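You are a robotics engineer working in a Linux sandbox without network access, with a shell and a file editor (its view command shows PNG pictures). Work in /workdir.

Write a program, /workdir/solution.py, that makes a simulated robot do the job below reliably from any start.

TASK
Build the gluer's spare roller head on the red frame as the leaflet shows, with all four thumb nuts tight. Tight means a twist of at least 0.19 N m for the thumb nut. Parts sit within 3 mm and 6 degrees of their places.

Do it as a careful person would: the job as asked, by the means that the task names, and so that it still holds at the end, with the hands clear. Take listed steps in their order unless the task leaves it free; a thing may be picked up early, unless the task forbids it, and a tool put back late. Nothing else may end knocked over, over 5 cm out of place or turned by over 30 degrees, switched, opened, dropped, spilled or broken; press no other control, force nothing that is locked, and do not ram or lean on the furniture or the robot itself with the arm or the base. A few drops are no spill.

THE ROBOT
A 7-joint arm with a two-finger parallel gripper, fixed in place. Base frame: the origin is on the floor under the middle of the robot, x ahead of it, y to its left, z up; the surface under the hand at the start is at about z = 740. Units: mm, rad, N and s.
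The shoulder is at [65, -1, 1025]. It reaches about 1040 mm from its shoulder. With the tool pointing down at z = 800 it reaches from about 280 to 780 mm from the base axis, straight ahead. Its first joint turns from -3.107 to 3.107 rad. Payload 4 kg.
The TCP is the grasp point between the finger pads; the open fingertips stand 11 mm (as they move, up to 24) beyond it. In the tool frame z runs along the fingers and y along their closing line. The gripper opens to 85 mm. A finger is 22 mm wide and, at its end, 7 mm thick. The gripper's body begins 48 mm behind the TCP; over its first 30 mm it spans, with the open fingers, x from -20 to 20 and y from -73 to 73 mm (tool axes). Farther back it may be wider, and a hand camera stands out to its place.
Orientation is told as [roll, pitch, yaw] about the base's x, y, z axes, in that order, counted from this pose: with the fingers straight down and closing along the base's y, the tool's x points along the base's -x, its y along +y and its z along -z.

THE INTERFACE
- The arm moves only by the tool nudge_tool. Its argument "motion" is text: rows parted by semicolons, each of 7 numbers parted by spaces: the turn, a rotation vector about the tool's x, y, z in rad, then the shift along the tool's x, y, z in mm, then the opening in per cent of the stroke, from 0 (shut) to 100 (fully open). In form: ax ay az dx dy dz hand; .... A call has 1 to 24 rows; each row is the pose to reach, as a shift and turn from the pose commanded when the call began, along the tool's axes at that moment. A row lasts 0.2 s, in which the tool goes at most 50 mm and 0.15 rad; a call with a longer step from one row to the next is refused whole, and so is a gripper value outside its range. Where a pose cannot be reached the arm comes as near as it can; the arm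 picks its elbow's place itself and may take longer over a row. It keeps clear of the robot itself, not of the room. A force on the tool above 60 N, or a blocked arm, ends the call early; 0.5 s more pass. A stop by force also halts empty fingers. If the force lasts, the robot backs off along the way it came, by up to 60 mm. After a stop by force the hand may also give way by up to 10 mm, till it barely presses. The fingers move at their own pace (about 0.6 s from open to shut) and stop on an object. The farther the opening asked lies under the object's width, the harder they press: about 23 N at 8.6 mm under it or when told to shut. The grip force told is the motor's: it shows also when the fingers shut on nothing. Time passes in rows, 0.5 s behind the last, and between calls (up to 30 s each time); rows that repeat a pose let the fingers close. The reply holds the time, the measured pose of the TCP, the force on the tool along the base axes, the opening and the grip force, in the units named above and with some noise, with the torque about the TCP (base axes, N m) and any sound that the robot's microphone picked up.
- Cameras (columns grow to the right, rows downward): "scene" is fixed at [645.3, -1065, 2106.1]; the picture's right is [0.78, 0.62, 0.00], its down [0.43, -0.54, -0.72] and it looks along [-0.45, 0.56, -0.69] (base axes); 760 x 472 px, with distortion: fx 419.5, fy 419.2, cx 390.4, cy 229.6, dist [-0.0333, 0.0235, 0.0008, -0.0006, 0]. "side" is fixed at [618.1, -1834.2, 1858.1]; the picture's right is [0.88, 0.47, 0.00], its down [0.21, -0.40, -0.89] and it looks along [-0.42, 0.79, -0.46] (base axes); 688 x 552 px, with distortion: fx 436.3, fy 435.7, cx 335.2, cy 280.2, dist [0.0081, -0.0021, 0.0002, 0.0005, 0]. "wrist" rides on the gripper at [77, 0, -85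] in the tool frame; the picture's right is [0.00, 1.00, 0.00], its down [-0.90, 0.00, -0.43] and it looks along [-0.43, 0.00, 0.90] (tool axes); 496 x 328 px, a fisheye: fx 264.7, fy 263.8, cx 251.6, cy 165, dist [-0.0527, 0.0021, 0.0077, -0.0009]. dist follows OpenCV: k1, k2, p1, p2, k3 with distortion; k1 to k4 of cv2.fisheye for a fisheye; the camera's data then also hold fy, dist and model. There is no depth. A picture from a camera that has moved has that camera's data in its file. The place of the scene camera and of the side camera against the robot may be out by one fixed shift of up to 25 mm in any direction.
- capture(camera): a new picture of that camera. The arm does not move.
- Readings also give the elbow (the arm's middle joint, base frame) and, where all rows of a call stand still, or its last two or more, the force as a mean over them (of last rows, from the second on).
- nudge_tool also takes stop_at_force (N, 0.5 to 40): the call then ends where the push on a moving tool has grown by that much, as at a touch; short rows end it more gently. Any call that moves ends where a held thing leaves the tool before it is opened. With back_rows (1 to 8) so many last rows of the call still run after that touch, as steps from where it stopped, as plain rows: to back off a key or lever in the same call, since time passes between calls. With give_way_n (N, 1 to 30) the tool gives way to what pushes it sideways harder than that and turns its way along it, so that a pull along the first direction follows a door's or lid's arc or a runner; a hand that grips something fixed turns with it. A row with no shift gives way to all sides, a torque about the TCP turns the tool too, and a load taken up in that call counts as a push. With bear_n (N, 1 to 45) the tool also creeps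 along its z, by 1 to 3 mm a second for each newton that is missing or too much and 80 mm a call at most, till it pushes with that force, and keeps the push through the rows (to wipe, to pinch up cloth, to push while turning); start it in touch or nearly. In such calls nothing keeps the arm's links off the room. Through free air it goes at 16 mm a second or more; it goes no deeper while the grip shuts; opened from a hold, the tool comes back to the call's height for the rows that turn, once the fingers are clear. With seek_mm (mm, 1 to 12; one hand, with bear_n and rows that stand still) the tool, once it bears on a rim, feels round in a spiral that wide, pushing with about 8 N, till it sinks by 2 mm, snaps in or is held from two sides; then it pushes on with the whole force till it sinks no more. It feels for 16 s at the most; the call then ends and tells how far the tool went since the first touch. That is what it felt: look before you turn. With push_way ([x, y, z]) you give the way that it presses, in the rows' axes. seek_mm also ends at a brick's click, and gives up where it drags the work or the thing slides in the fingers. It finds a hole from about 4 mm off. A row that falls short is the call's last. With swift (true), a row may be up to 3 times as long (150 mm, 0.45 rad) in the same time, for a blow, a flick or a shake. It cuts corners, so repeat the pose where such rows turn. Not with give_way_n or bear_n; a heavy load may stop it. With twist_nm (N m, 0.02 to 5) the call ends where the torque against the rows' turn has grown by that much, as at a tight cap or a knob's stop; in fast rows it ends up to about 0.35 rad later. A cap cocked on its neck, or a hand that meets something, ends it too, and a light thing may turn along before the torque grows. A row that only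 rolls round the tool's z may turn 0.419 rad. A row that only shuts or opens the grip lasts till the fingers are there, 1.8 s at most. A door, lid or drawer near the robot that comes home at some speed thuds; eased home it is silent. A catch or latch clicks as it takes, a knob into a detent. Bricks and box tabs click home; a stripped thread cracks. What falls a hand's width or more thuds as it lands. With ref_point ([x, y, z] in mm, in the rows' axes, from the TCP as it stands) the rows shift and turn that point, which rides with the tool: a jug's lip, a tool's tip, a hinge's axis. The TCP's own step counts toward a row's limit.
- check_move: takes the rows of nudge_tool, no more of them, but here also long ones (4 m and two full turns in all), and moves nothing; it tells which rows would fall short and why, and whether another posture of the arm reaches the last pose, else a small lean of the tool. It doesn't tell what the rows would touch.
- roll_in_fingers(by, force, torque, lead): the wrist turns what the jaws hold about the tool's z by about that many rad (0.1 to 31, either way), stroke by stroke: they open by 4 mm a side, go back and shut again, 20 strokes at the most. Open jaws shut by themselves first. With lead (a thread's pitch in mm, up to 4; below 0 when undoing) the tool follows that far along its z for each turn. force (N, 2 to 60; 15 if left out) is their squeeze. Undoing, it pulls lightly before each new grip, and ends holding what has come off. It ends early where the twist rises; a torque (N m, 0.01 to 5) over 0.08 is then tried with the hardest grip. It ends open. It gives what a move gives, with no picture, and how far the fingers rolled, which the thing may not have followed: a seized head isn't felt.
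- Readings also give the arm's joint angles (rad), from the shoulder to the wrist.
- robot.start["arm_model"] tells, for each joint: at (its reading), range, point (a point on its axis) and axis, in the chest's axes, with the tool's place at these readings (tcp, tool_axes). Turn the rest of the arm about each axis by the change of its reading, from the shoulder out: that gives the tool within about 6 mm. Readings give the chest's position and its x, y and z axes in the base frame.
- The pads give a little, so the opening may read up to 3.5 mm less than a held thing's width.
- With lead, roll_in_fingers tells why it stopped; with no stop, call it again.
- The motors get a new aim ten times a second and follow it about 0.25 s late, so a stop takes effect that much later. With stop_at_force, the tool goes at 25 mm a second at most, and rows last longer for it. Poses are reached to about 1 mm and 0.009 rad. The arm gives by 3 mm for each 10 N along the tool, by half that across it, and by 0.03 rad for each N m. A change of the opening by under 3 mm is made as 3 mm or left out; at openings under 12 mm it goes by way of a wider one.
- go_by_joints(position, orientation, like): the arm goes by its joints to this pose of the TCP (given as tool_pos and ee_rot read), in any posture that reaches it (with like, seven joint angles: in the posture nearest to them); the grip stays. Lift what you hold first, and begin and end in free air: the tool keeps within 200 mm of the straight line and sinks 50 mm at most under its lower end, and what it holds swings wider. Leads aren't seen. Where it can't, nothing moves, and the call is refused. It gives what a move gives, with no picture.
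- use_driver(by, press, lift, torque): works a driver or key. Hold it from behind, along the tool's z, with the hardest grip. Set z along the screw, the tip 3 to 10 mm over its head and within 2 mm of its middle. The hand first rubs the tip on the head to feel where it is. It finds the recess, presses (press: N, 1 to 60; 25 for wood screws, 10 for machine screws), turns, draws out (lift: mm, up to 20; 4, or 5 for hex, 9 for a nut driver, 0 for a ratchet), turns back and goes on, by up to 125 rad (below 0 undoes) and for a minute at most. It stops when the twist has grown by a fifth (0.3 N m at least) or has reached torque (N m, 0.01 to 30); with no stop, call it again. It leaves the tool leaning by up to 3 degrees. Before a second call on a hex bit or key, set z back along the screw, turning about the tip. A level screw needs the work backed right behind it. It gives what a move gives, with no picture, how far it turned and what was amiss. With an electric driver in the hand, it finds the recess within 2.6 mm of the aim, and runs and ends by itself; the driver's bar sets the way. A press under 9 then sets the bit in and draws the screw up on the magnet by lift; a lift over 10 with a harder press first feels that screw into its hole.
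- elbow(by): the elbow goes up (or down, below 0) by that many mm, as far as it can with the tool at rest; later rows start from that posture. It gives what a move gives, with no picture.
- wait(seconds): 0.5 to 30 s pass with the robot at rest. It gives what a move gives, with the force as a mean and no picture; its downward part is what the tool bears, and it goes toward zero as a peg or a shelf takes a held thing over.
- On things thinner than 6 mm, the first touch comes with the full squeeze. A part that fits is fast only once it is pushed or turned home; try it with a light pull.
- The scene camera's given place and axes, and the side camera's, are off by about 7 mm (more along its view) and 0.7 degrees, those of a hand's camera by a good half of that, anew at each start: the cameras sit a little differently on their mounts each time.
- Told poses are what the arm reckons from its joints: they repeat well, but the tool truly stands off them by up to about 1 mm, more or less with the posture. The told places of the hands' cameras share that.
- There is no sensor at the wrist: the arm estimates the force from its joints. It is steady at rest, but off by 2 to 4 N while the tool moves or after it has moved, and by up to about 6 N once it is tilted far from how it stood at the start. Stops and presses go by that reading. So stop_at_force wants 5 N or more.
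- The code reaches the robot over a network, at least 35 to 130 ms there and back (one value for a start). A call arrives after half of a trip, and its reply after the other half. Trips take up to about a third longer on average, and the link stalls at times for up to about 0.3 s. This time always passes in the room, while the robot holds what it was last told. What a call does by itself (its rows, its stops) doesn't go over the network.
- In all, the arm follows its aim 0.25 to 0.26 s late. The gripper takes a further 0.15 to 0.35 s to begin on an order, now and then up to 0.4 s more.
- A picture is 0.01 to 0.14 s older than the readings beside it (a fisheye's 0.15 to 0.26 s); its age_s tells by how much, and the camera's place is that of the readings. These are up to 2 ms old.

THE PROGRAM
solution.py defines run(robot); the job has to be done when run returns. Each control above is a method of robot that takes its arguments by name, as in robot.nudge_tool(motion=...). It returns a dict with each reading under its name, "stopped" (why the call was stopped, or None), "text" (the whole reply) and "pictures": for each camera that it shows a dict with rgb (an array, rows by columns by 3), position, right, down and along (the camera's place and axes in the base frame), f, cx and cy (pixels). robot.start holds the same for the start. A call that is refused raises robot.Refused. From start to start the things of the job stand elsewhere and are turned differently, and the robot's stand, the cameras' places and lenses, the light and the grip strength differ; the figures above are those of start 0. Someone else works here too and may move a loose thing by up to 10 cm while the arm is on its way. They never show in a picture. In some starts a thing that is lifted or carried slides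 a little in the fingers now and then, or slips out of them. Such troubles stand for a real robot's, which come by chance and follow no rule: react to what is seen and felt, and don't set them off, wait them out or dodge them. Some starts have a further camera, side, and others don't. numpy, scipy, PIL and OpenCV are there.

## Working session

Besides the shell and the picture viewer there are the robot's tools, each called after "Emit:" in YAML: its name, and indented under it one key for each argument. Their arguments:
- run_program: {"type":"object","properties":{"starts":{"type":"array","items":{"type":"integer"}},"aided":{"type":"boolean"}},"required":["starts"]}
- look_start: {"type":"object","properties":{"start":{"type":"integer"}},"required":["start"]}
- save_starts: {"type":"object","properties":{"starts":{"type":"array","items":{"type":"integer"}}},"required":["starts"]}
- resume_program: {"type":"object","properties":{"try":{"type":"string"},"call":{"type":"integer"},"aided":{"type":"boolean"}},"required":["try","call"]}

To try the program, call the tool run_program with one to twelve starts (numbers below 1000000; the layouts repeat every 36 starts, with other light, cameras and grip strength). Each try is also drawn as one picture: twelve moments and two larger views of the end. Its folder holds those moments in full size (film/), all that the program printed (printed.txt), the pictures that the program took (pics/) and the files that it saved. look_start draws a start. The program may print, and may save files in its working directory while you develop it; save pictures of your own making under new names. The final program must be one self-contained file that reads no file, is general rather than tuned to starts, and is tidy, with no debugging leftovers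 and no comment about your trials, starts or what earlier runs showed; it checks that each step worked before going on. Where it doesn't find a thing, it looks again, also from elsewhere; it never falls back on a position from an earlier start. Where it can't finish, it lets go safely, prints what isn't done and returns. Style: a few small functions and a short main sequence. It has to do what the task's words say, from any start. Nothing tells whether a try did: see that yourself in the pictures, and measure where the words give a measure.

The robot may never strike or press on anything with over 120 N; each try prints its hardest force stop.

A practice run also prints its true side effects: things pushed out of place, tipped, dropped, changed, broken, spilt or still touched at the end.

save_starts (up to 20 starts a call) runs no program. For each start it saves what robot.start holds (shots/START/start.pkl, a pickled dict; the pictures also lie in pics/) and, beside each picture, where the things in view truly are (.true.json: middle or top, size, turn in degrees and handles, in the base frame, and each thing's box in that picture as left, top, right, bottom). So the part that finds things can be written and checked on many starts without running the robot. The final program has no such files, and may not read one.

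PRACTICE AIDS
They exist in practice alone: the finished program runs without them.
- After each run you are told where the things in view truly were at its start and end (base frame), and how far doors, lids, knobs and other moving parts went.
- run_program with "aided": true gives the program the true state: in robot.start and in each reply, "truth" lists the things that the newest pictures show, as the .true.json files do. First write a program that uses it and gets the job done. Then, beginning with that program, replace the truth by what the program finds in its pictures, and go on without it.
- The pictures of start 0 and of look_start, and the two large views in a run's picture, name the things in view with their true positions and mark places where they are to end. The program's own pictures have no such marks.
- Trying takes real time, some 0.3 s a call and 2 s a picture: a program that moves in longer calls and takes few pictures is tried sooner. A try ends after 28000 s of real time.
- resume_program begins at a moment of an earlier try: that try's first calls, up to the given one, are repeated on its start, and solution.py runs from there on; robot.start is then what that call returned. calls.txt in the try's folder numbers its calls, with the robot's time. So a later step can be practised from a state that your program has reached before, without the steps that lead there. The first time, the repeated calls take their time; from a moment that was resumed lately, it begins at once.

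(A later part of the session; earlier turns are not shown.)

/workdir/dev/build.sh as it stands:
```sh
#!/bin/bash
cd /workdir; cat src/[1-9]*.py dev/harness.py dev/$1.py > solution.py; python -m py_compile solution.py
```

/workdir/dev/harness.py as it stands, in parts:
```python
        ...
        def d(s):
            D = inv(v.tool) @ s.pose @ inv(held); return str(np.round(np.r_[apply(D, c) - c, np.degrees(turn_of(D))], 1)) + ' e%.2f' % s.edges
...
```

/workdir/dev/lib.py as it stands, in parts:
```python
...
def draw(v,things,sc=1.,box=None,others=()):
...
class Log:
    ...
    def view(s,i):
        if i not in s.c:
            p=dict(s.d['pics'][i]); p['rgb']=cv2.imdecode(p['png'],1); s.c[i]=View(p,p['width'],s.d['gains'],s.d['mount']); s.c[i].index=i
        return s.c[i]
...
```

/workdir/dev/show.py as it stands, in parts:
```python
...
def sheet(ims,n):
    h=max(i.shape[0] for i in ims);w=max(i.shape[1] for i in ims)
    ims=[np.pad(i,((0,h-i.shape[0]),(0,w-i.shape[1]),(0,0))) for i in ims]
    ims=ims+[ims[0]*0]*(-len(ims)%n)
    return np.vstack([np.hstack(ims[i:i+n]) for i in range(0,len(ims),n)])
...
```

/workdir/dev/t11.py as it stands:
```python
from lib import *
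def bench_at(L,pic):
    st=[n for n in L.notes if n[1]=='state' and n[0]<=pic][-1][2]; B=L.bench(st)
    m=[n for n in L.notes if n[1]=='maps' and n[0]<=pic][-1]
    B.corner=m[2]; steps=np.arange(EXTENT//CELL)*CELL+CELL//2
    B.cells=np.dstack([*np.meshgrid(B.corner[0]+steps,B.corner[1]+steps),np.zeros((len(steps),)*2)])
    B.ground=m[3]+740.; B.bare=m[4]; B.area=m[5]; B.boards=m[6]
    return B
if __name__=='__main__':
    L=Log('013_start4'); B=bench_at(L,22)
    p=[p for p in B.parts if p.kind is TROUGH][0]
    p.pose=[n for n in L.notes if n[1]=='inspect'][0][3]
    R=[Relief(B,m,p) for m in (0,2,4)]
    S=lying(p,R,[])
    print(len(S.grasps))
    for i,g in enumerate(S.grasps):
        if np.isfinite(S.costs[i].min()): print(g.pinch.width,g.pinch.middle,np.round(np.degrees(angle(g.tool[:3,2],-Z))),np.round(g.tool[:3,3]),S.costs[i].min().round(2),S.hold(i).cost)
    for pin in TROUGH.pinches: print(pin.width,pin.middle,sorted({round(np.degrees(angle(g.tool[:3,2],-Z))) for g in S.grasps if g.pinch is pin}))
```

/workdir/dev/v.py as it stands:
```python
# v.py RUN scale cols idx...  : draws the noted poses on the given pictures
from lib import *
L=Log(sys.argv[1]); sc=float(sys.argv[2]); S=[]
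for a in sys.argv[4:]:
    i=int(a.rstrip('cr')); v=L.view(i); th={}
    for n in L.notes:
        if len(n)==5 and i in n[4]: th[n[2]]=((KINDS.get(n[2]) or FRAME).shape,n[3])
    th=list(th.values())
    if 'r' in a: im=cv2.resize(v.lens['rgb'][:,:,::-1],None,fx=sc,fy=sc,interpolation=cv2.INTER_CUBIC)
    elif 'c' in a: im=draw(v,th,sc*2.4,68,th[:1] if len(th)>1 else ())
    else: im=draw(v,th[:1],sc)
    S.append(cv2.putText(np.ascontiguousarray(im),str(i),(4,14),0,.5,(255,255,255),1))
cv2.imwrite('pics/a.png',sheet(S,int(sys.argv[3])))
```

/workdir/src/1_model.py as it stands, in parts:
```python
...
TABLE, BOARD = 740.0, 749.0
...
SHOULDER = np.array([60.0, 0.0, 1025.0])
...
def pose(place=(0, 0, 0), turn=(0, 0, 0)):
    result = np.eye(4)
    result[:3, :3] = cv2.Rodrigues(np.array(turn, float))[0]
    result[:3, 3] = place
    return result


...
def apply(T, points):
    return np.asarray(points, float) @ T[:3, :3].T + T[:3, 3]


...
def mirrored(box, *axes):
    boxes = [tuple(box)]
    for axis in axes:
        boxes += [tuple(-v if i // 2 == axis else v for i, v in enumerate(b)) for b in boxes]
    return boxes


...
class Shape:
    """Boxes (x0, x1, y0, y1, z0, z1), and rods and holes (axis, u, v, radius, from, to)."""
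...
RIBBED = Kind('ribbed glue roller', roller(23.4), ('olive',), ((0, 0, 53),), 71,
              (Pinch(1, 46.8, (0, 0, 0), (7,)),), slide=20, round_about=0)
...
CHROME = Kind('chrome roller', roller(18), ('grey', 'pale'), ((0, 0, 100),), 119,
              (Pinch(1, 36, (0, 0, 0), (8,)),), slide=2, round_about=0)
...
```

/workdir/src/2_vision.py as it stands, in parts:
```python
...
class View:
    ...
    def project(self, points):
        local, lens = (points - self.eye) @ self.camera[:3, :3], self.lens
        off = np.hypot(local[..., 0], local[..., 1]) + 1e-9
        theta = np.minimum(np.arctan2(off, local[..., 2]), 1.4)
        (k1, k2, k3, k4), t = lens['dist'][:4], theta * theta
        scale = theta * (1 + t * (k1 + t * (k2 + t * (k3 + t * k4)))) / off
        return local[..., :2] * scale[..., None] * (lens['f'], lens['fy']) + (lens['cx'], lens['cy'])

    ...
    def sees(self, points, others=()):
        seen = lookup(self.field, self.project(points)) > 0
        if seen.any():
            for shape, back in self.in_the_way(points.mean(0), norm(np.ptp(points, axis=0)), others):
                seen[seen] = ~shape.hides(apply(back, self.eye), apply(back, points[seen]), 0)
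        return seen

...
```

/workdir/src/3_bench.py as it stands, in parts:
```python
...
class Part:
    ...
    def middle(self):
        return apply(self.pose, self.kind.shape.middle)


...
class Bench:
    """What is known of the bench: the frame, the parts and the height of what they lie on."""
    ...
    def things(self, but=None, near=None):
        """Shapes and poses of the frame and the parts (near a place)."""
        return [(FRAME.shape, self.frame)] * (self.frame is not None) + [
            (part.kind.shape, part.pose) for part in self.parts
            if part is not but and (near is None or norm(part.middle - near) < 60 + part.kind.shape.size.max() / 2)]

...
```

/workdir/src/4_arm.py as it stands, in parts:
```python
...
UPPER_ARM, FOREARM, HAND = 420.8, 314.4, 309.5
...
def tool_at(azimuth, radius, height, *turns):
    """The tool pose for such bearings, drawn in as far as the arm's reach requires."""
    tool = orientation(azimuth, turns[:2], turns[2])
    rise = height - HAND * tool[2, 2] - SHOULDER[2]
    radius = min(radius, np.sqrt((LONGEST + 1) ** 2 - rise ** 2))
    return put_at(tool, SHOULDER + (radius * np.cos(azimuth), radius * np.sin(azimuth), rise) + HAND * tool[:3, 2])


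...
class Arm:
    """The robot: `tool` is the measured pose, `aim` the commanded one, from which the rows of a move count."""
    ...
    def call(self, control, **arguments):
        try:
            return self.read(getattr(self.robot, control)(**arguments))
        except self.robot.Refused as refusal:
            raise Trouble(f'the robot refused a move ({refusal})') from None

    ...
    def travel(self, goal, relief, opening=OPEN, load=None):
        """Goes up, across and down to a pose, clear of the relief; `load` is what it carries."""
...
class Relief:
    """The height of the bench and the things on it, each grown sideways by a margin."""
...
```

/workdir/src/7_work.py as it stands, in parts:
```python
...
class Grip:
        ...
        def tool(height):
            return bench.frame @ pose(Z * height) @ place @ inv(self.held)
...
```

```bash
cd /workdir && f(){ echo "--- $1"; awk -v a=$2 -v b=$3 '{p=substr($1,2)+0} p>=a&&p<=b' runs/028_start$1/log.txt | grep -v " frame \[" | cut -c1-135; }; grep -n "check shift" runs/028_*/log.txt | awk '$4>2.2 || $6>2' | cut -c1-120; f 19 40 52;  f 19 118 134; f 19 145 160; f 0 38 62;  python dev/v.py 028_start7 1.0 4 165c 166c 167c 168c 165rc 166r 167r 168r
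```

```text
runs/028_start10/log.txt:16:p27 check shift 4.3 tilt 4.5 [ 0.2 -0.4  4.3] e0.64 l2848
runs/028_start11/log.txt:21:p33 check shift 3.7 tilt 2.2 [1.1 0.2 3.5] e0.67 l2894
runs/028_start13/log.txt:20:p29 check shift 3.6 tilt 6.6 [-0.6  0.6  3.5] e0.73 l3003
runs/028_start13/log.txt:174:p120 check shift 6.5 tilt 0.0 [0.5 1.9 6.2] e0.51 l361
runs/028_start19/log.txt:16:p27 check shift 3.2 tilt 3.0 [1.2 0.2 3. ] e0.74 l2883
runs/028_start19/log.txt:135:p106 check shift 1.1 tilt 5.2 [ 0.9 -0.7 -0.2] e0.58 l476
runs/028_start3/log.txt:22:p33 check shift 3.2 tilt 3.3 [0.6 0.1 3.1] e0.71 l2922
runs/028_start3/log.txt:26:p35 check shift 1.5 tilt 2.9 [-0.3 -1.   1.1] e0.68 l2862
runs/028_start7/log.txt:186:p140 check shift 1.2 tilt 11.8 [-0.8  0.7 -0.5] e0.63 l678
--- 19
p40 hand [ 1.1  0.2  0.   0.   0.  -0. ] e0.38 SLID [-0.1  0.1  2.3 -0.  -2.8 -0. ] e0.60
p43 == short bearing block [286. 381. 751.] tilt 90 merit 0.66 t 479.0
p43 plan w41 o55 lean30 c0.3 > w41 o55 lean60 c1.3 at [284. 379. 740.] tip [ 3.  0. 12.] False
p43 grip 0.64 41.0 31.4
p43 TROUBLE the short bearing block is not in the fingers
p46 again missing [] 230 MB 100 cpu
p49 == short bearing block [287. 380. 751.] tilt 90 merit 0.63 t 537.7
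p49 plan w41 o55 lean30 c0.3 > w41 o55 lean60 c1.3 at [284. 379. 740.] tip [ 3.  0. 12.] False
p49 grip 0.64 41.0 30.7
p50 hand [ 0.9  0.4  0.   0.   0.  -0. ] e0.68
--- 19
p118 check shift 0.7 tilt 0.3 [ 0.5 -0.4 -0.4] e0.61 l482
p121 == green buffer [579. 198. 758.] tilt 0 merit 0.90 t 1395.2
p121 plan w20 o34 lean0 c0.0 > w20 o28 lean0 c0.0 at [511. 365. 864.] tip [0. 0. 4.] True
p121 grip 0.39 19.9 31.7
p121 travel tool_pos: [579.3, 198.0, 880.4] / wrist_force: [-1.3, 1.3, -0.4] / ft_torque: [-0.11, -0.33, 0.08] / gripper_width: 0.0 / g
p121 TROUBLE the green buffer is not in the fingers
p124 again missing [] 263 MB 166 cpu
p127 == green buffer [578. 197. 758.] tilt 0 merit 0.91 t 1448.6
p127 plan w20 o34 lean0 c0.0 > w20 o28 lean0 c0.0 at [511. 365. 864.] tip [0. 0. 4.] True
p127 grip 0.38 18.7 32.0
p128 hand [-0.4  0.4  0.   0.  -0.   0. ] e0.74
p129 hand [ 0.  0.  0.  0. -0.  0.] e0.61
p129 settled [0.12 0.38 0.01] [-0.11 -0.17 -0.14] 0.22
p129 lowered 0.01 10.39
p131 check shift 1.3 tilt 0.0 [ 0.6 -0.1 -1.2] e0.89 l264
p134 == green buffer [236. 552. 758.] tilt 0 merit 0.84 t 1522.9
p134 plan w20 o34 lean0 c0.0 > w20 o28 lean0 c0.0 at [391. 488. 864.] tip [0. 0. 4.] True
p134 grip 0.55 19.5 31.3
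--- 19
p145 check shift 1.4 tilt 0.1 [1.3 0.  0.3] e0.70 l761
p148 == bridge bar [ 74. 590. 763.] tilt 0 merit 0.78 t 1675.2
p148 plan w18 o32 lean0 c0.0 > w18 o26 lean0 c0.0 at [391. 488. 882.] tip [0. 0. 4.] True
p148 grip 0.81 17.9 31.1
p148 travel tool_pos: [274.9, 549.3, 955.4] / wrist_force: [-1.6, 1.2, 0.9] / ft_torque: [-0.22, -0.2, -0.01] / gripper_width: 0.0 / gr
p148 TROUBLE the bridge bar is not in the fingers
p151 again missing [] 280 MB 181 cpu
p154 == bridge bar [243. 561. 754.] tilt 0 merit 0.82 t 1728.8
p154 plan w18 o32 lean0 c0.0 > w18 o26 lean0 c0.0 at [391. 488. 882.] tip [0. 0. 4.] True
p154 grip 0.48 17.9 31.6
p155 hand [0.8 0.3 0.  0.  0.  0. ] e0.64
p156 hand [ 0. -0.  0. -0.  0. -0.] e0.67
p156 settled [0.07 0.24 0.37] [-0.17  0.   -0.22] 0.21
p156 lowered -0.03 27.71
p158 check shift 1.1 tilt 0.2 [ 0.1  0.6 -0.9] e0.69 l745
--- 0
p38 hand [-0.3  0.1  0.   0.   0.  -0. ] e0.70
p41 == short bearing block [-13. 544. 751.] tilt 0 merit 0.68 t 444.3
p41 plan w21 o35 lean0 c0.0 > w21 o29 lean0 c0.5 at [420. 352. 780.] tip [0. 0. 9.] True
p41 grip 0.74 20.8 22.6
p41 travel tool_pos: [-12.2, 544.3, 904.9] / wrist_force: [0.5, 0.0, -0.9] / ft_torque: [-0.08, 0.24, 0.05] / gripper_width: 0.0 / grip
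p41 TROUBLE the short bearing block is not in the fingers
p44 again missing [] 228 MB 82 cpu
p47 == short bearing block [-54. 548. 750.] tilt 180 merit 0.59 t 498.9
p47 plan w41 o55 lean30 c0.3 > w41 o55 lean60 c1.3 at [-29. 536. 750.] tip [-1. -0. 12.] False
p47 grip 0.28 40.9 23.3
p48 hand [-0.3  0.3 -0.   0.  -0.   0. ] e0.50
p51 == short bearing block [-19. 541. 750.] tilt 90 merit 0.69 t 548.8
p51 plan w41 o55 lean45 c0.7 > w41 o55 lean45 c0.6 at [-19. 541. 740.] tip [-1.  0. 15.] False
p51 grip 0.56 40.9 22.5
p52 hand [-0.7  0.1  0.   0.   0.  -0. ] e0.50 SLID [-1.5  0.3  6.6  0.3 16.1  0. ] e0.56
p52 headroom 14.81
p52 TROUBLE the short bearing block has shifted too far in the fingers
p55 again missing [] 232 MB 91 cpu
p58 == short bearing block [-20. 541. 750.] tilt 90 merit 0.66 t 625.8
p58 plan w41 o55 lean45 c0.7 > w41 o55 lean45 c0.6 at [-19. 541. 740.] tip [-1.  0. 15.] False
p58 grip 0.71 40.9 22.7
p59 hand [-0.5  0.2  0.   0.   0.   0. ] e0.51
p62 == short bearing block [-19. 541. 751.] tilt 0 merit 0.71 t 673.7
p62 plan w21 o35 lean0 c0.0 > w21 o29 lean0 c0.5 at [420. 352. 780.] tip [0. 0. 9.] True
p62 grip 0.61 20.8 22.8
```

View /workdir/pics/a.png

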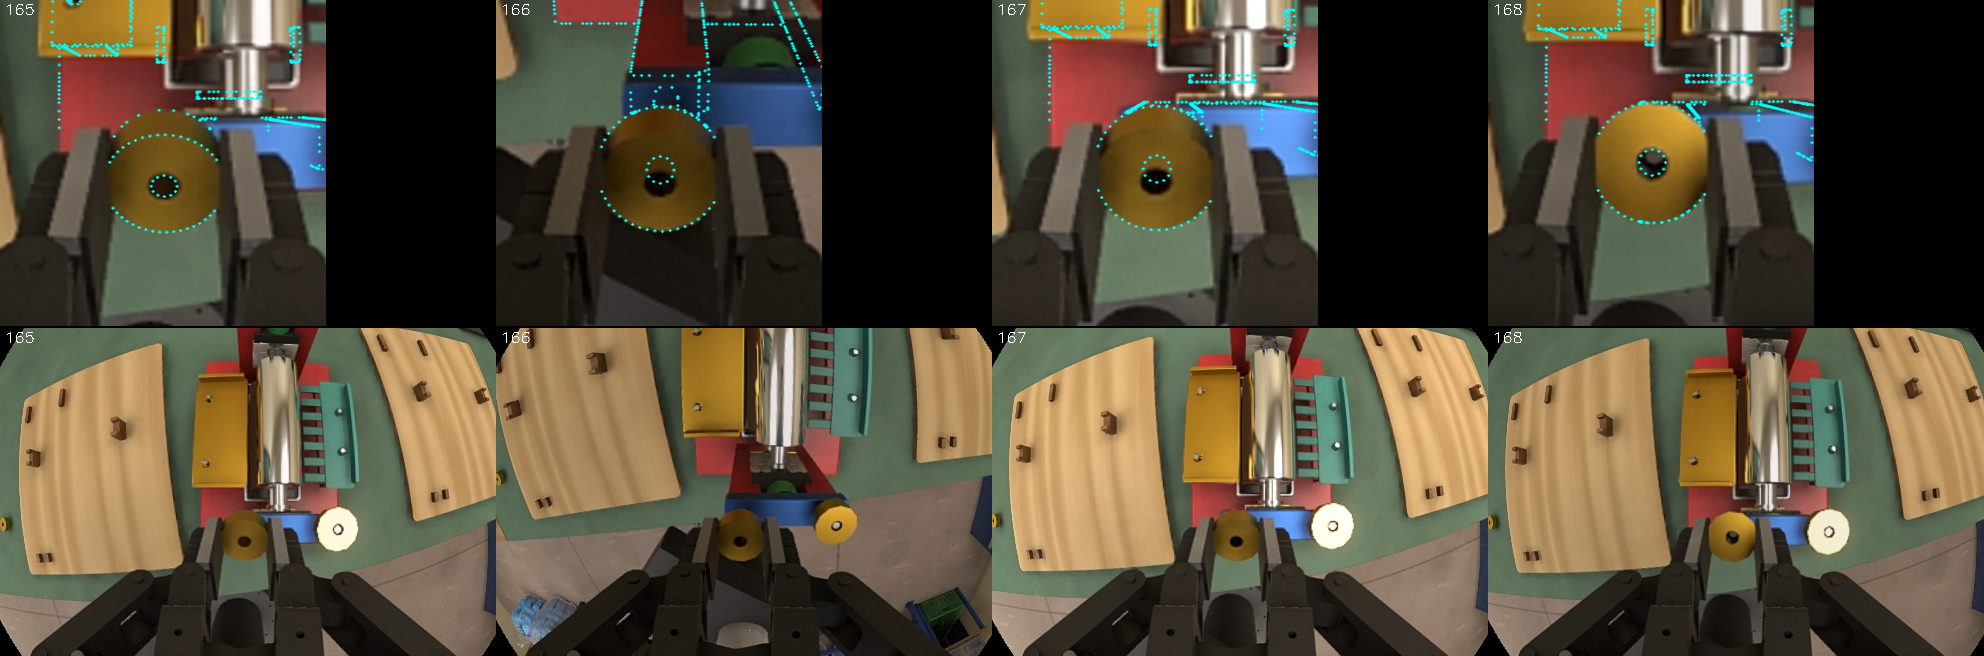

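```bash
cd /workdir && cat > dev/x10.py <<'E'
def run(robot):
    arm=Arm(robot)
    def show(t):
        w=arm.tool[:3,3]-HAND*arm.tool[:3,2]-SHOULDER; e=np.array(arm.reply['elbow'])-SHOULDER
        print(t,'aside %.0f'%(np.cross(w*(1,1,0)/norm(w[:2]),e)[2]),np.round(e),np.round(arm.reply['joint angles'],2),np.round(arm.tool[:3,3],1),arm.reply['time'],arm.reply['stopped'])
    show('start')
    b=Bench(arm.tool[:3,3]); b.ground+=200; R=Relief(b,1)
    arm.travel(tool_at(0.6,420,1000,0,0,2.8),R); show('twist 2.8')
    arm.travel(tool_at(0.6,420,1000,0,0,-2.8),R); show('twist -2.8')
    for by in (-100,-100,500,500):
        try: arm.call('elbow',by=by); show(by); print(arm.reply['text'][-200:].replace('\n',' / ') if by>0 else '')
        except Trouble as t: print(t)
    arm.travel(tool_at(0.6,420,1000,0,0,0),R); show('twist 0')
    for by in (-100,-100,200,200):
        try: arm.call('elbow',by=by); show(by)
        except Trouble as t: print(t)
    arm.call('elbow',by=-100); show(-100)
    for a in (0.,1.,0.,1.):
        arm.travel(tool_at(a,420,1000,0,0,0),R); show(a)
E
dev/build.sh x10; sed -n '1325,1340p' runs/028_start7/calls.txt
```

```text
1325 2730.8 s nudge_tool
1326 2794.6 s roll_in_fingers
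1327 2866.7 s roll_in_fingers
1328 2907.6 s roll_in_fingers
1329 2908.9 s nudge_tool
1330 2910.9 s nudge_tool
1331 2911.8 s nudge_tool
1332 2915.1 s nudge_tool
1333 2915.9 s nudge_tool
1334 2916.6 s nudge_tool
1335 2916.7 s capture
1336 2917.7 s nudge_tool
1337 2918.7 s nudge_tool
1338 2919.6 s nudge_tool
```

Emit:
run_program:
  starts: [7]
  aided: true

```text
start 7: the program ran to its end; ended at 51 s after 25 calls; force stops 0; side effects: none; picture: runs/029_start7/film.png
truly, at the start (base frame, mm): roller frame middle [432.0, 231.0, 823.0], turned -144.0 degrees; glue trough middle [836.0, 68.0, 762.0], turned -151.0 degrees; short bearing block middle [361.0, 353.0, 760.0], turned 131.0 degrees; tall bearing block middle [129.0, 465.0, 773.0], turned 162.0 degrees; keeper block middle [215.0, 369.0, 759.0], turned 89.0 degrees; green buffer middle [169.0, 402.0, 758.0], turned 118.0 degrees; bridge bar middle [110.0, 414.0, 763.0], turned 45.0 degrees; short bearing block middle [598.0, 51.0, 760.0], turned -141.0 degrees; tall bearing block middle [634.0, -39.0, 773.0], turned 5.0 degrees; keeper block middle [684.0, -71.0, 759.0], turned -46.0 degrees; green buffer middle [587.0, -64.0, 758.0], turned -45.0 degrees; bridge bar middle [527.0, -4.0, 763.0], turned 45.0 degrees; ribbed glue roller middle [281.0, 457.0, 775.0], turned -45.0 degrees; chrome roller middle [698.0, 40.0, 775.0], turned -45.0 degrees; brass feed plate middle [405.0, 528.0, 756.0], turned -178.0 degrees; stripper comb middle [787.0, 187.0, 752.0], turned -60.0 degrees
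truly, at the end (base frame, mm): roller frame middle [432.0, 231.0, 823.0], turned -144.0 degrees; glue trough middle [836.0, 68.0, 762.0], turned -151.0 degrees; short bearing block middle [361.0, 353.0, 760.0], turned 131.0 degrees; tall bearing block middle [129.0, 465.0, 773.0], turned 162.0 degrees; keeper block middle [215.0, 369.0, 759.0], turned 89.0 degrees; green buffer middle [169.0, 402.0, 758.0], turned 118.0 degrees; bridge bar middle [110.0, 414.0, 763.0], turned 45.0 degrees; short bearing block middle [598.0, 51.0, 760.0], turned -141.0 degrees; tall bearing block middle [634.0, -39.0, 773.0], turned 5.0 degrees; keeper block middle [684.0, -71.0, 759.0], turned -46.0 degrees; green buffer middle [587.0, -64.0, 758.0], turned -45.0 degrees; bridge bar middle [527.0, -4.0, 763.0], turned 45.0 degrees; ribbed glue roller middle [281.0, 457.0, 775.0], turned -45.0 degrees; chrome roller middle [698.0, 40.0, 775.0], turned -45.0 degrees; brass feed plate middle [405.0, 528.0, 756.0], turned -178.0 degrees; stripper comb middle [787.0, 187.0, 752.0], turned -60.0 degrees
start aside -5 [ 73.  69. 408.] [0.81 0.24 0.   1.52 0.   1.39 2.34] [ 342.5  296.5 1066.6] 0.0 None
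twist 2.8 aside -5 [108.  68. 401.] [0.6  0.31 0.   1.64 0.   1.19 2.8 ] [406.5 237.6 999.7] 2.7 None
twist -2.8 aside 142 [ 44. 202. 366.] [ 1.4   0.5   1.22  1.67 -0.48  1.32 -2.3 ] [ 406.2  236.7 1000.6] 14.2 None
-100 aside 242 [ 44. 323. 266.] [ 1.48  0.87  1.76  1.68 -0.85  1.64 -1.91] [406.1 236.4 999.9] 16.0 None

-100 aside 259 [ 90. 376. 166.] [ 1.37  1.15  2.07  1.67 -1.06  1.97 -1.69] [ 406.3  236.2 1000. ] 17.5 None

the robot refused a move (500 is not a number from -400 to 400)
the robot refused a move (500 is not a number from -400 to 400)
twist 0 aside 156 [ 43. 219. 357.] [ 1.42  0.55  1.29  1.66 -0.54  1.36  0.56] [ 406.8  238.1 1000.3] 24.7 None
-100 aside 242 [ 47. 325. 263.] [ 1.47  0.88  1.76  1.66 -0.86  1.66  0.89] [ 406.9  237.9 1000.1] 26.4 None
-100 aside 258 [ 93. 377. 163.] [ 1.37  1.16  2.07  1.66 -1.07  1.99  1.11] [ 406.8  238.  1000.2] 27.9 None
200 aside 157 [ 43. 219. 356.] [ 1.42  0.55  1.3   1.66 -0.54  1.36  0.56] [ 406.7  238.2 1000.5] 30.3 None
200 aside 69 [ 72. 133. 392.] [ 1.12  0.36  0.73  1.65 -0.25  1.23  0.26] [ 406.8  238.1 1000.5] 32.2 None
-100 aside 226 [ 40. 302. 290.] [ 1.48  0.79  1.66  1.66 -0.79  1.57  0.82] [ 406.7  238.2 1000.2] 34.8 None
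0.0 aside 226 [202. 225. 293.] [ 0.88  0.78  1.65  1.67 -0.78  1.56  0.82] [ 480.2   -0.2 1000.3] 38.4 None
1.0 aside 229 [-82. 296. 287.] [ 1.88  0.8   1.67  1.67 -0.8   1.58  0.83] [ 287.   353.5 1000.1] 42.7 None
0.0 aside 225 [202. 225. 293.] [ 0.88  0.78  1.66  1.67 -0.78  1.56  0.82] [ 480.    -0.1 1000. ] 47.1 None
1.0 aside 230 [-83. 297. 286.] [ 1.88  0.81  1.68  1.67 -0.8   1.58  0.83] [286.6 353.5 999.6] 51.4 None
```

```bash
cd /workdir && cat > dev/t33.py <<'E'
from t11 import *
S=[]
for run,kinds in (('028_start7',(RIBBED,CHROME)),('028_start2',(RIBBED,CHROME))):
    L=Log(run); B=bench_at(L,20)
    for k in kinds:
        p=[p for p in B.parts if p.kind is k][0]; ax=p.pose[:3,0]; T=pose((*p.middle[:2],BOARD),Z*np.arctan2(ax[1],ax[0]))
        sh=Shape(mirrored((float(sys.argv[1]),float(sys.argv[2]),-float(sys.argv[3]),float(sys.argv[3]),0,float(sys.argv[4])),0))
        t0=[n[0] for n in L.notes if n[1]=='inspect' and n[2]=='keeper block'][0]
        for sgn in (1,-1):
            c=apply(T,(sgn*85,0,14)); best=[]
            for i in range(t0,len(L.d['pics'])):
                v=L.view(i)
                if v.sees(c[None],B.things()[:1])[0] and norm(v.project(c)-(248,150))<170: best.append((norm(v.eye-c),i))
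            if not best: continue
            v=L.view(min(best)[1]); one=Shape(mirrored((sgn*float(sys.argv[1]),sgn*float(sys.argv[2]),-float(sys.argv[3]),float(sys.argv[3]),0,float(sys.argv[4]))))
            S.append(draw(v,[(one,T)],3.,50))
cv2.imwrite('../pics/a.png',sheet(S,4))
E
cd dev; python t33.py 80 90 13 28
```

```text
(no output)
```

View /workdir/pics/a.png

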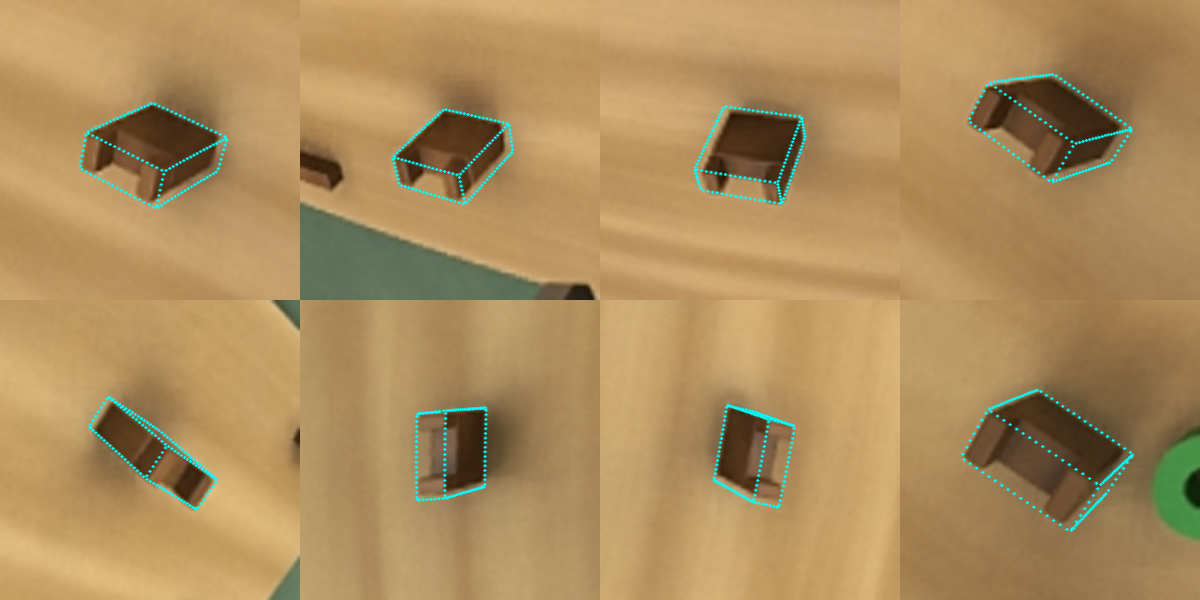

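```bash
cd /workdir && wc -l src/*.py && cat dev/build.sh && cat src/1_model.py
```

```text
  301 src/1_model.py
  306 src/2_vision.py
  196 src/3_bench.py
  188 src/4_arm.py
  120 src/5_look.py
  174 src/6_plan.py
  434 src/7_work.py
 1719 total
#!/bin/bash
cd /workdir; cat src/[1-9]*.py dev/harness.py dev/$1.py > solution.py; python -m py_compile solution.py
"""Builds the gluer's spare roller head on the red frame, in the order of the leaflet.

Models of the parts are fitted to the hand camera's pictures. Lengths are in mm, angles in rad,
and a pose is a 4 x 4 matrix in the base frame.
"""
from dataclasses import dataclass
from functools import lru_cache
from itertools import product

import cv2
import numpy as np
from numpy.linalg import inv, norm
from scipy.ndimage import maximum_filter
from scipy.spatial.transform import Rotation

X, Y, Z = np.eye(3)
TABLE, BOARD = 740.0, 749.0
STUD_TOP = 166.0  # above the frame's foot
THREAD = 6.5      # how far above its seat a nut's thread takes
SHOULDER = np.array([60.0, 0.0, 1025.0])


class Trouble(Exception):
    """A step did not work out."""


# ---------------------------------------------------------------- geometry

def pose(place=(0, 0, 0), turn=(0, 0, 0)):
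    result = np.eye(4)
    result[:3, :3] = cv2.Rodrigues(np.array(turn, float))[0]
    result[:3, 3] = place
    return result


def put_at(T, place):
    return pose(place - T[:3, 3]) @ T


def apply(T, points):
    return np.asarray(points, float) @ T[:3, :3].T + T[:3, 3]


def turn_of(T):
    return Rotation.from_matrix(T[:3, :3]).as_rotvec()


def levelled(T, middle):
    """The pose, turned about a point of its own so that its steepest axis stands plumb."""
    axis, pivot = T[:3, abs(T[2, :3]).argmax()], pose(apply(T, middle))
    return pivot @ pose(turn=np.cross(axis * np.sign(axis[2]), Z)) @ inv(pivot) @ T


def angle(a, b):
    return np.arctan2(norm(np.cross(a, b)), np.dot(a, b))


def wrap(a):
    return (a + np.pi) % (2 * np.pi) - np.pi


def around(count):
    return np.arange(count) * 2 * np.pi / count


def spaced(low, high, step):
    """The middles of equal pieces, about a step long, from low to high."""
    count = max(1, round((high - low) / step))
    return low + (np.arange(count) + 0.5) * (high - low) / count


def lattice(*axes):
    return np.stack(np.meshgrid(*axes, indexing='ij'), -1).reshape(-1, len(axes)).astype(float)


def mirrored(box, *axes):
    boxes = [tuple(box)]
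    for axis in axes:
        boxes += [tuple(-v if i // 2 == axis else v for i, v in enumerate(b)) for b in boxes]
    return boxes


def on_rod(rod, height, heading, scale=1.0):
    axis, u, v, radius = rod[:4]
    rows = np.broadcast_arrays(height, u + scale * radius * np.cos(heading), v + scale * radius * np.sin(heading))
    return np.array([rows[(i - axis) % 3].ravel() for i in range(3)]).T


class Shape:
    """Boxes (x0, x1, y0, y1, z0, z1), and rods and holes (axis, u, v, radius, from, to)."""

    def __init__(self, boxes=(), rods=(), holes=(), step=1.5, grain=1.4):
        corners = np.array(boxes, float).reshape(-1, 3, 2)
        self.low, self.high, self.rods, self.step = corners.min(2), corners.max(2), rods, step
        edges = [*self.box_edges(), *self.rims([*rods, *holes])]
        self.edges, self.tangents = (np.vstack(part) for part in zip(*edges))
        self.skin = np.vstack(list(self.faces(grain)))
        self.pieces = [lattice(*box) for box in corners]
        self.pieces += [on_rod(rod, np.array(rod[4:])[:, None], around(16)) for rod in rods]
        self.middle = (self.skin.min(0) + self.skin.max(0)) / 2
        self.size = np.ptp(self.skin, axis=0)

    def box_edges(self):
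        for (low, high), axis in product(zip(self.low, self.high), range(3)):
            points = lattice(*[spaced(low[i], high[i], self.step) if i == axis else (low[i], high[i])
                               for i in range(3)])
            along, u, v = np.roll(np.eye(3), -axis, 0)
            filled = sum(self.contains(points + 0.1 * (i * u + j * v)) for i, j in product((1, -1), repeat=2))
            points = points[filled % 2 == 1]
            yield points, np.tile(along, (len(points), 1))

    def rims(self, rods):
        for rod in rods:
            heading = around(max(12, round(2 * np.pi * rod[3] / self.step)))
            for height in rod[4:]:
                yield on_rod(rod, height, heading), on_rod((rod[0], 0, 0, 1), 0, heading + np.pi / 2)

    def faces(self, grain):
        def span(low, high):
            return np.linspace(low, high, int((high - low) / grain) + 2)
        for (low, high), axis in product(zip(self.low, self.high), range(3)):
            yield lattice(*[(low[i], high[i]) if i == axis else span(low[i], high[i]) for i in range(3)])
        for rod in self.rods:
            heading = around(int(2 * np.pi * rod[3] / grain) + 4)
            yield on_rod(rod, span(*rod[4:])[:, None], heading)
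            for height in rod[4:]:
                yield on_rod(rod, height, heading, span(0, rod[3])[:, None] / rod[3])

    def contains(self, points, margin=0.0):
        inside = ((points[:, None] > self.low - margin) & (points[:, None] < self.high + margin)).all(2).any(1)
        for axis, u, v, radius, low, high in self.rods:
            h, a, b = np.roll(points, -axis, 1).T
            inside |= (np.hypot(a - u, b - v) < radius + margin) & (h > low - margin) & (h < high + margin)
        return inside

    def hides(self, eye, points, shrink=0.15):
        """For each point: does the shape lie between it and the eye?"""
        starts = np.float32(points.T)
        rays = np.float32(eye)[:, None] - starts + np.float32(1e-4)
        a, b = ((np.float32(side.T)[:, :, None] - starts[:, None]) / rays[:, None]
                for side in (self.low + shrink, self.high - shrink))
        hidden = (np.minimum(a, b).max(0, initial=0) < np.maximum(a, b).min(0, initial=1)).any(0)
        for axis, u, v, radius, low, high in self.rods:
            order = [axis, (axis + 1) % 3, (axis + 2) % 3]
            (h, p, q), (dh, dp, dq) = starts[order] - [[0], [u], [v]], rays[order]
            square = dp * dp + dq * dq
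            nearest = -(p * dp + q * dq) / square
            half = np.sqrt(np.maximum(nearest ** 2 - (p * p + q * q - (radius - shrink) ** 2) / square, 0))
            a, b = (low + shrink - h) / dh, (high - shrink - h) / dh
            hidden |= (np.maximum(np.maximum(nearest - half, 0), np.minimum(a, b))
                       < np.minimum(np.minimum(nearest + half, 1), np.maximum(a, b)))
        return hidden

    def outline(self, eye, most):
        """Points and tangents of the edges that an eye sees, and the length that each stands for."""
        points, tangents = [self.edges], [self.tangents]
        for rod in self.rods:
            u, v = eye[(rod[0] + 1) % 3] - rod[1], eye[(rod[0] + 2) % 3] - rod[2]
            grazing = np.arctan2(v, u) + np.array([[1], [-1]]) * np.arccos(min(1, rod[3] / np.hypot(u, v)))
            points.append(on_rod(rod, spaced(*rod[4:], self.step), grazing))
            tangents.append(0 * points[-1] + (X, Y, Z)[rod[0]])
        points, tangents = np.vstack(points), np.vstack(tangents)
        share = min(1, most / len(points))
        chosen = np.flatnonzero(np.arange(len(points)) * 0.618034 % 1 < share)
        chosen = chosen[~self.hides(eye, points[chosen])]
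        return points[chosen], tangents[chosen], self.step / share


# ---------------------------------------------------------------- the gripper and the parts

def fingertip(width):
    """How far the fingertips stand beyond the TCP."""
    return np.sqrt(57.5 ** 2 - (width / 2 - 5.5) ** 2) - 33


@lru_cache
def gripper(width):
    tip, half = fingertip(width), width / 2
    finger = [(-11, 11, half, half + 7.2, tip - 38, tip), (-13.5, 13.5, half + 5, half + 15, tip - 38, tip - 5.5),
              (-20, 20, max(half - 5, 9), half + 25, -66, tip - 38), (-14, 14, half + 9, 63 + width / 7, -100, tip - 48)]
    body = [(-12.5, 12.5, -45, 45, -100, -48), (66, 95, -13, 13, -125, -84), (30, 95, -20, 20, -125, -103),
            (0, 82, -48, 48, -168, -145)]
    return Shape([box for link in finger for box in mirrored(link, 1)] + body,
                 [(2, 0, 0, 39, -146, -98), (2, 0, 0, 47, -230, -146)], step=50, grain=3)


@lru_cache
def fingers(width):
    """What of the gripper can stand in the camera's way."""
    tip, half = fingertip(width), width / 2
    return Shape(mirrored((-12, 12, half - 0.5, half + 8.5, tip - 38, tip + 1), 1)
                 + mirrored((-10, 10, half, half + 16, tip - 38, tip - 5), 1)
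                 + mirrored((-21, 21, half - 1, half + 38, -100, tip - 37), 1)
                 + [(-21, 21, -45, 45, -100, -47)], step=50, grain=5)


def bearing_block(height, notch):
    return Shape([(-10.4, 10.4, -14.5, 14.5, 0, notch)] + mirrored((6.6, 10.4, 14.5, 20.5, 0, height), 0, 1)
                 + mirrored((-10.4, 10.4, 6.4, 14.5, notch, height - 2), 1)
                 + mirrored((-10.4, 10.4, 7.9, 14.5, height - 2, height), 1))


def roller(radius):
    ends = [(6, 55, 100), (6, -100, -55), (8.5, 71, 74), (8.5, -74, -71)]
    return Shape(rods=[(0, 0, 0, *rod) for rod in [(radius, -55, 55), *ends]], step=2)


def uprights(radius, low, high, xs, ys):
    return [(2, x, y, radius, low, high) for x, y in product(xs, ys)]


# Hue (degrees), saturation and brightness ranges, in pictures balanced on the boards' wood.
COLOURS = dict(
    red=(-12, 12, 0.42, 1, 0.15, 9), mat=(68, 150, 0.11, 0.33, 0.15, 9), wood=(28, 41, 0.33, 0.61, 0.4, 9),
    brass=(32, 70, 0.63, 1, 0.2, 9), glare=(0, 90, 0, 1, 4, 9), green=(100, 140, 0.36, 1, 0.15, 9),
    teal=(145, 185, 0.3, 1, 0.15, 9), blue=(185, 235, 0.25, 1, 0.3, 9), black=(-60, 65, 0, 0.3, 0, 0.46),
    grey=(-60, 68, 0, 0.3, 0.36, 9), pale=(-60, 300, 0, 0.09, 0.2, 9), olive=(36, 50, 0.25, 0.63, 0.2, 0.72))


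@dataclass(eq=False)
class Pinch:
    """A way to hold a part."""
    axis: int            # the part's axis along which the fingers close
    width: float
    middle: tuple        # the point between the pads
    depths: tuple        # how far the fingertips may reach past it, the best first
    cost: float = 0.0
    sense: int = 1       # -1: the fingers spread inside the part


@dataclass(eq=False)
class Kind:
    name: str
    shape: Shape
    colours: tuple
    seats: tuple = ()          # where such parts belong, in the frame's axes
    entry: float = 0.0         # the height in the frame at which its guides take it
    pinches: tuple = ()
    slide: float = 0.0         # how far it may be left to slide down its guides
    round_about: int = None    # the axis about which any turn leaves it the same
    same_turned: tuple = (2,)  # the axes about which half a turn leaves it the same

    @property
    def large(self):
        return self.shape.size.max() > 60


def towers(z, ys=(0,)):
    return tuple((x, y, z) for x, y in product((85.2, -85.2), ys))


def block_pinches(height, depths):
    return Pinch(0, 20.8, (0, 0, height), depths), Pinch(1, 41, (0, 0, height), (7, 3, -2), 0.5)


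FRAME = Kind('frame', Shape(
    [(-115, 115, -80, 80, 0, 12.5)]
    + mirrored((79.3, 91, 15.1, 35, 12.5, 139.5), 0, 1) + mirrored((79.3, 91, 17.6, 35, 139.5, 142.5), 0, 1)
    + mirrored((79.3, 91, -15.1, 15.1, 12.5, 40), 0)
    + mirrored((-50, 50, 41.6, 72, 65, 71), 1) + mirrored((39.5, 49.5, 52, 70, 12.5, 65), 0, 1)
    + mirrored((67, 70, -14.5, 14.5, 12.5, 20.4), 0) + mirrored((37, 53, 30.1, 33.1, 12.5, 20.4), 0, 1),
    uprights(3, 142.5, 166, (85.2, -85.2), (26, -26))
    + uprights(2.5, 71, 80.4, (32, -32), (-63.2,)) + uprights(2.5, 71, 80.4, (20, -20), (63.2,)),
    step=2), ('red',), same_turned=())
TROUGH = Kind('glue trough', Shape(
    [(-65.6, 65.6, -28.6, 28.6, 0.8, 2.3)] + mirrored((-65.6, 65.6, 26.6, 28.6, 2.3, 27), 1)
    + mirrored((63.6, 65.6, -26.6, 26.6, 2.3, 27), 0),
    step=2), ('grey', 'pale'), ((0, 0, 13.7),), 21,
    (Pinch(1, 24, (0, 0, 15), (3,), sense=-1), Pinch(1, 58, (0, 0, 22), (8, 4)),
     *(Pinch(1, 2, (0, y, 20), (10, 5), 0.3) for y in (28, -28)),
     *(Pinch(0, 2, (x, 0, 15), (8, 3), 0.6) for x in (65, -65))))
SHORT = Kind('short bearing block', bearing_block(22, 7), ('brass', 'glare'), towers(40), 142.5,
             block_pinches(14, (5, 2, -1)), slide=28)
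RIBBED = Kind('ribbed glue roller', roller(23.4), ('olive',), ((0, 0, 53),), 71,
              (Pinch(1, 46.8, (0, 0, 0), (7,)),), slide=20, round_about=0)
COMB = Kind('stripper comb', Shape(
    [(-55, 55, -5, 25, 0, 3), (-55, 55, 21, 25, 3, 15)]
    + [(x - 3.75, x + 3.75, -25, -5, 0, 3) for x in range(-45, 46, 15)],
    holes=uprights(3.4, 0, 3, (20, -20), (12,)), step=2), ('teal',), ((0, 51.2, 71),), 80.4,
    tuple(Pinch(1, 4, (x, 23, 10), (5, 2, -1), abs(x) / 60) for x in (0, 36, -36)), slide=3, same_turned=())
PLATE = Kind('feed plate', Shape(
    [(-55, 55, -25, 25, 0, 2.8)] + mirrored((51.3, 55, -21.7, 21.7, 2.8, 14.2), 0),
    holes=uprights(3.5, 0, 2.8, (32, -32), (-12,)), step=2), ('brass', 'glare'), ((0, -51.2, 71),), 80.4,
    (*(Pinch(0, 4, (x, y, 10), (5, 2, -1), abs(y) / 30) for x in (53, -53) for y in (0, -7)),
     *(Pinch(1, 44, (x, 0, 9), (4, 1), 0.8) for x in (51, -51))), slide=3, same_turned=())
TALL = Kind('tall bearing block', bearing_block(48, 32), ('grey', 'pale'), towers(62), 142.5,
            block_pinches(30, (7, 2, -4)))
CHROME = Kind('chrome roller', roller(18), ('grey', 'pale'), ((0, 0, 100),), 119,
              (Pinch(1, 36, (0, 0, 0), (8,)),), slide=2, round_about=0)
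KEEPER = Kind('keeper block', Shape(
    [(-10.4, 10.4, -14.5, 14.5, 0, 14)] + mirrored((6.6, 10.4, 14.5, 20.5, 0, 14), 0, 1),
    [(2, 0, 0, 3.4, 14, 20)]), ('black', 'pale'), towers(110), 142.5, block_pinches(8, (5, 2, -1)))
BUFFER = Kind('green buffer', Shape(rods=[(2, 0, 0, 10, 0, 18)], holes=[(2, 0, 0, 3.8, 0, 18)]), ('green',),
              towers(124), 130, (Pinch(0, 20, (0, 0, 9), (5, 2, -2)),), round_about=2, same_turned=(0,))
BAR = Kind('bridge bar', Shape([(-9, 9, -37, 37, 0, 10)], holes=uprights(3.7, 0, 10, (0,), (26, -26))), ('blue',),
           towers(142.5), 166, (Pinch(0, 18, (0, 0, 5), (4, 1)), Pinch(1, 74, (0, 0, 5), (3, 0), 1)),
           same_turned=(0, 1, 2))
NUT = Kind('thumb nut', Shape(rods=[(2, 0, 0, 12.1, 5, 15), (2, 0, 0, 6, 0, 5)], holes=[(2, 0, 0, 2.6, 0, 15)]),
           ('brass', 'glare'), towers(152.5, (26, -26)), 166, (Pinch(0, 24.2, (0, 0, 10), (5, 2, -1)),),
           round_about=2, same_turned=())
LEAFLET = (TROUGH, SHORT, RIBBED, COMB, PLATE, TALL, CHROME, KEEPER, BUFFER, BAR, NUT)
```

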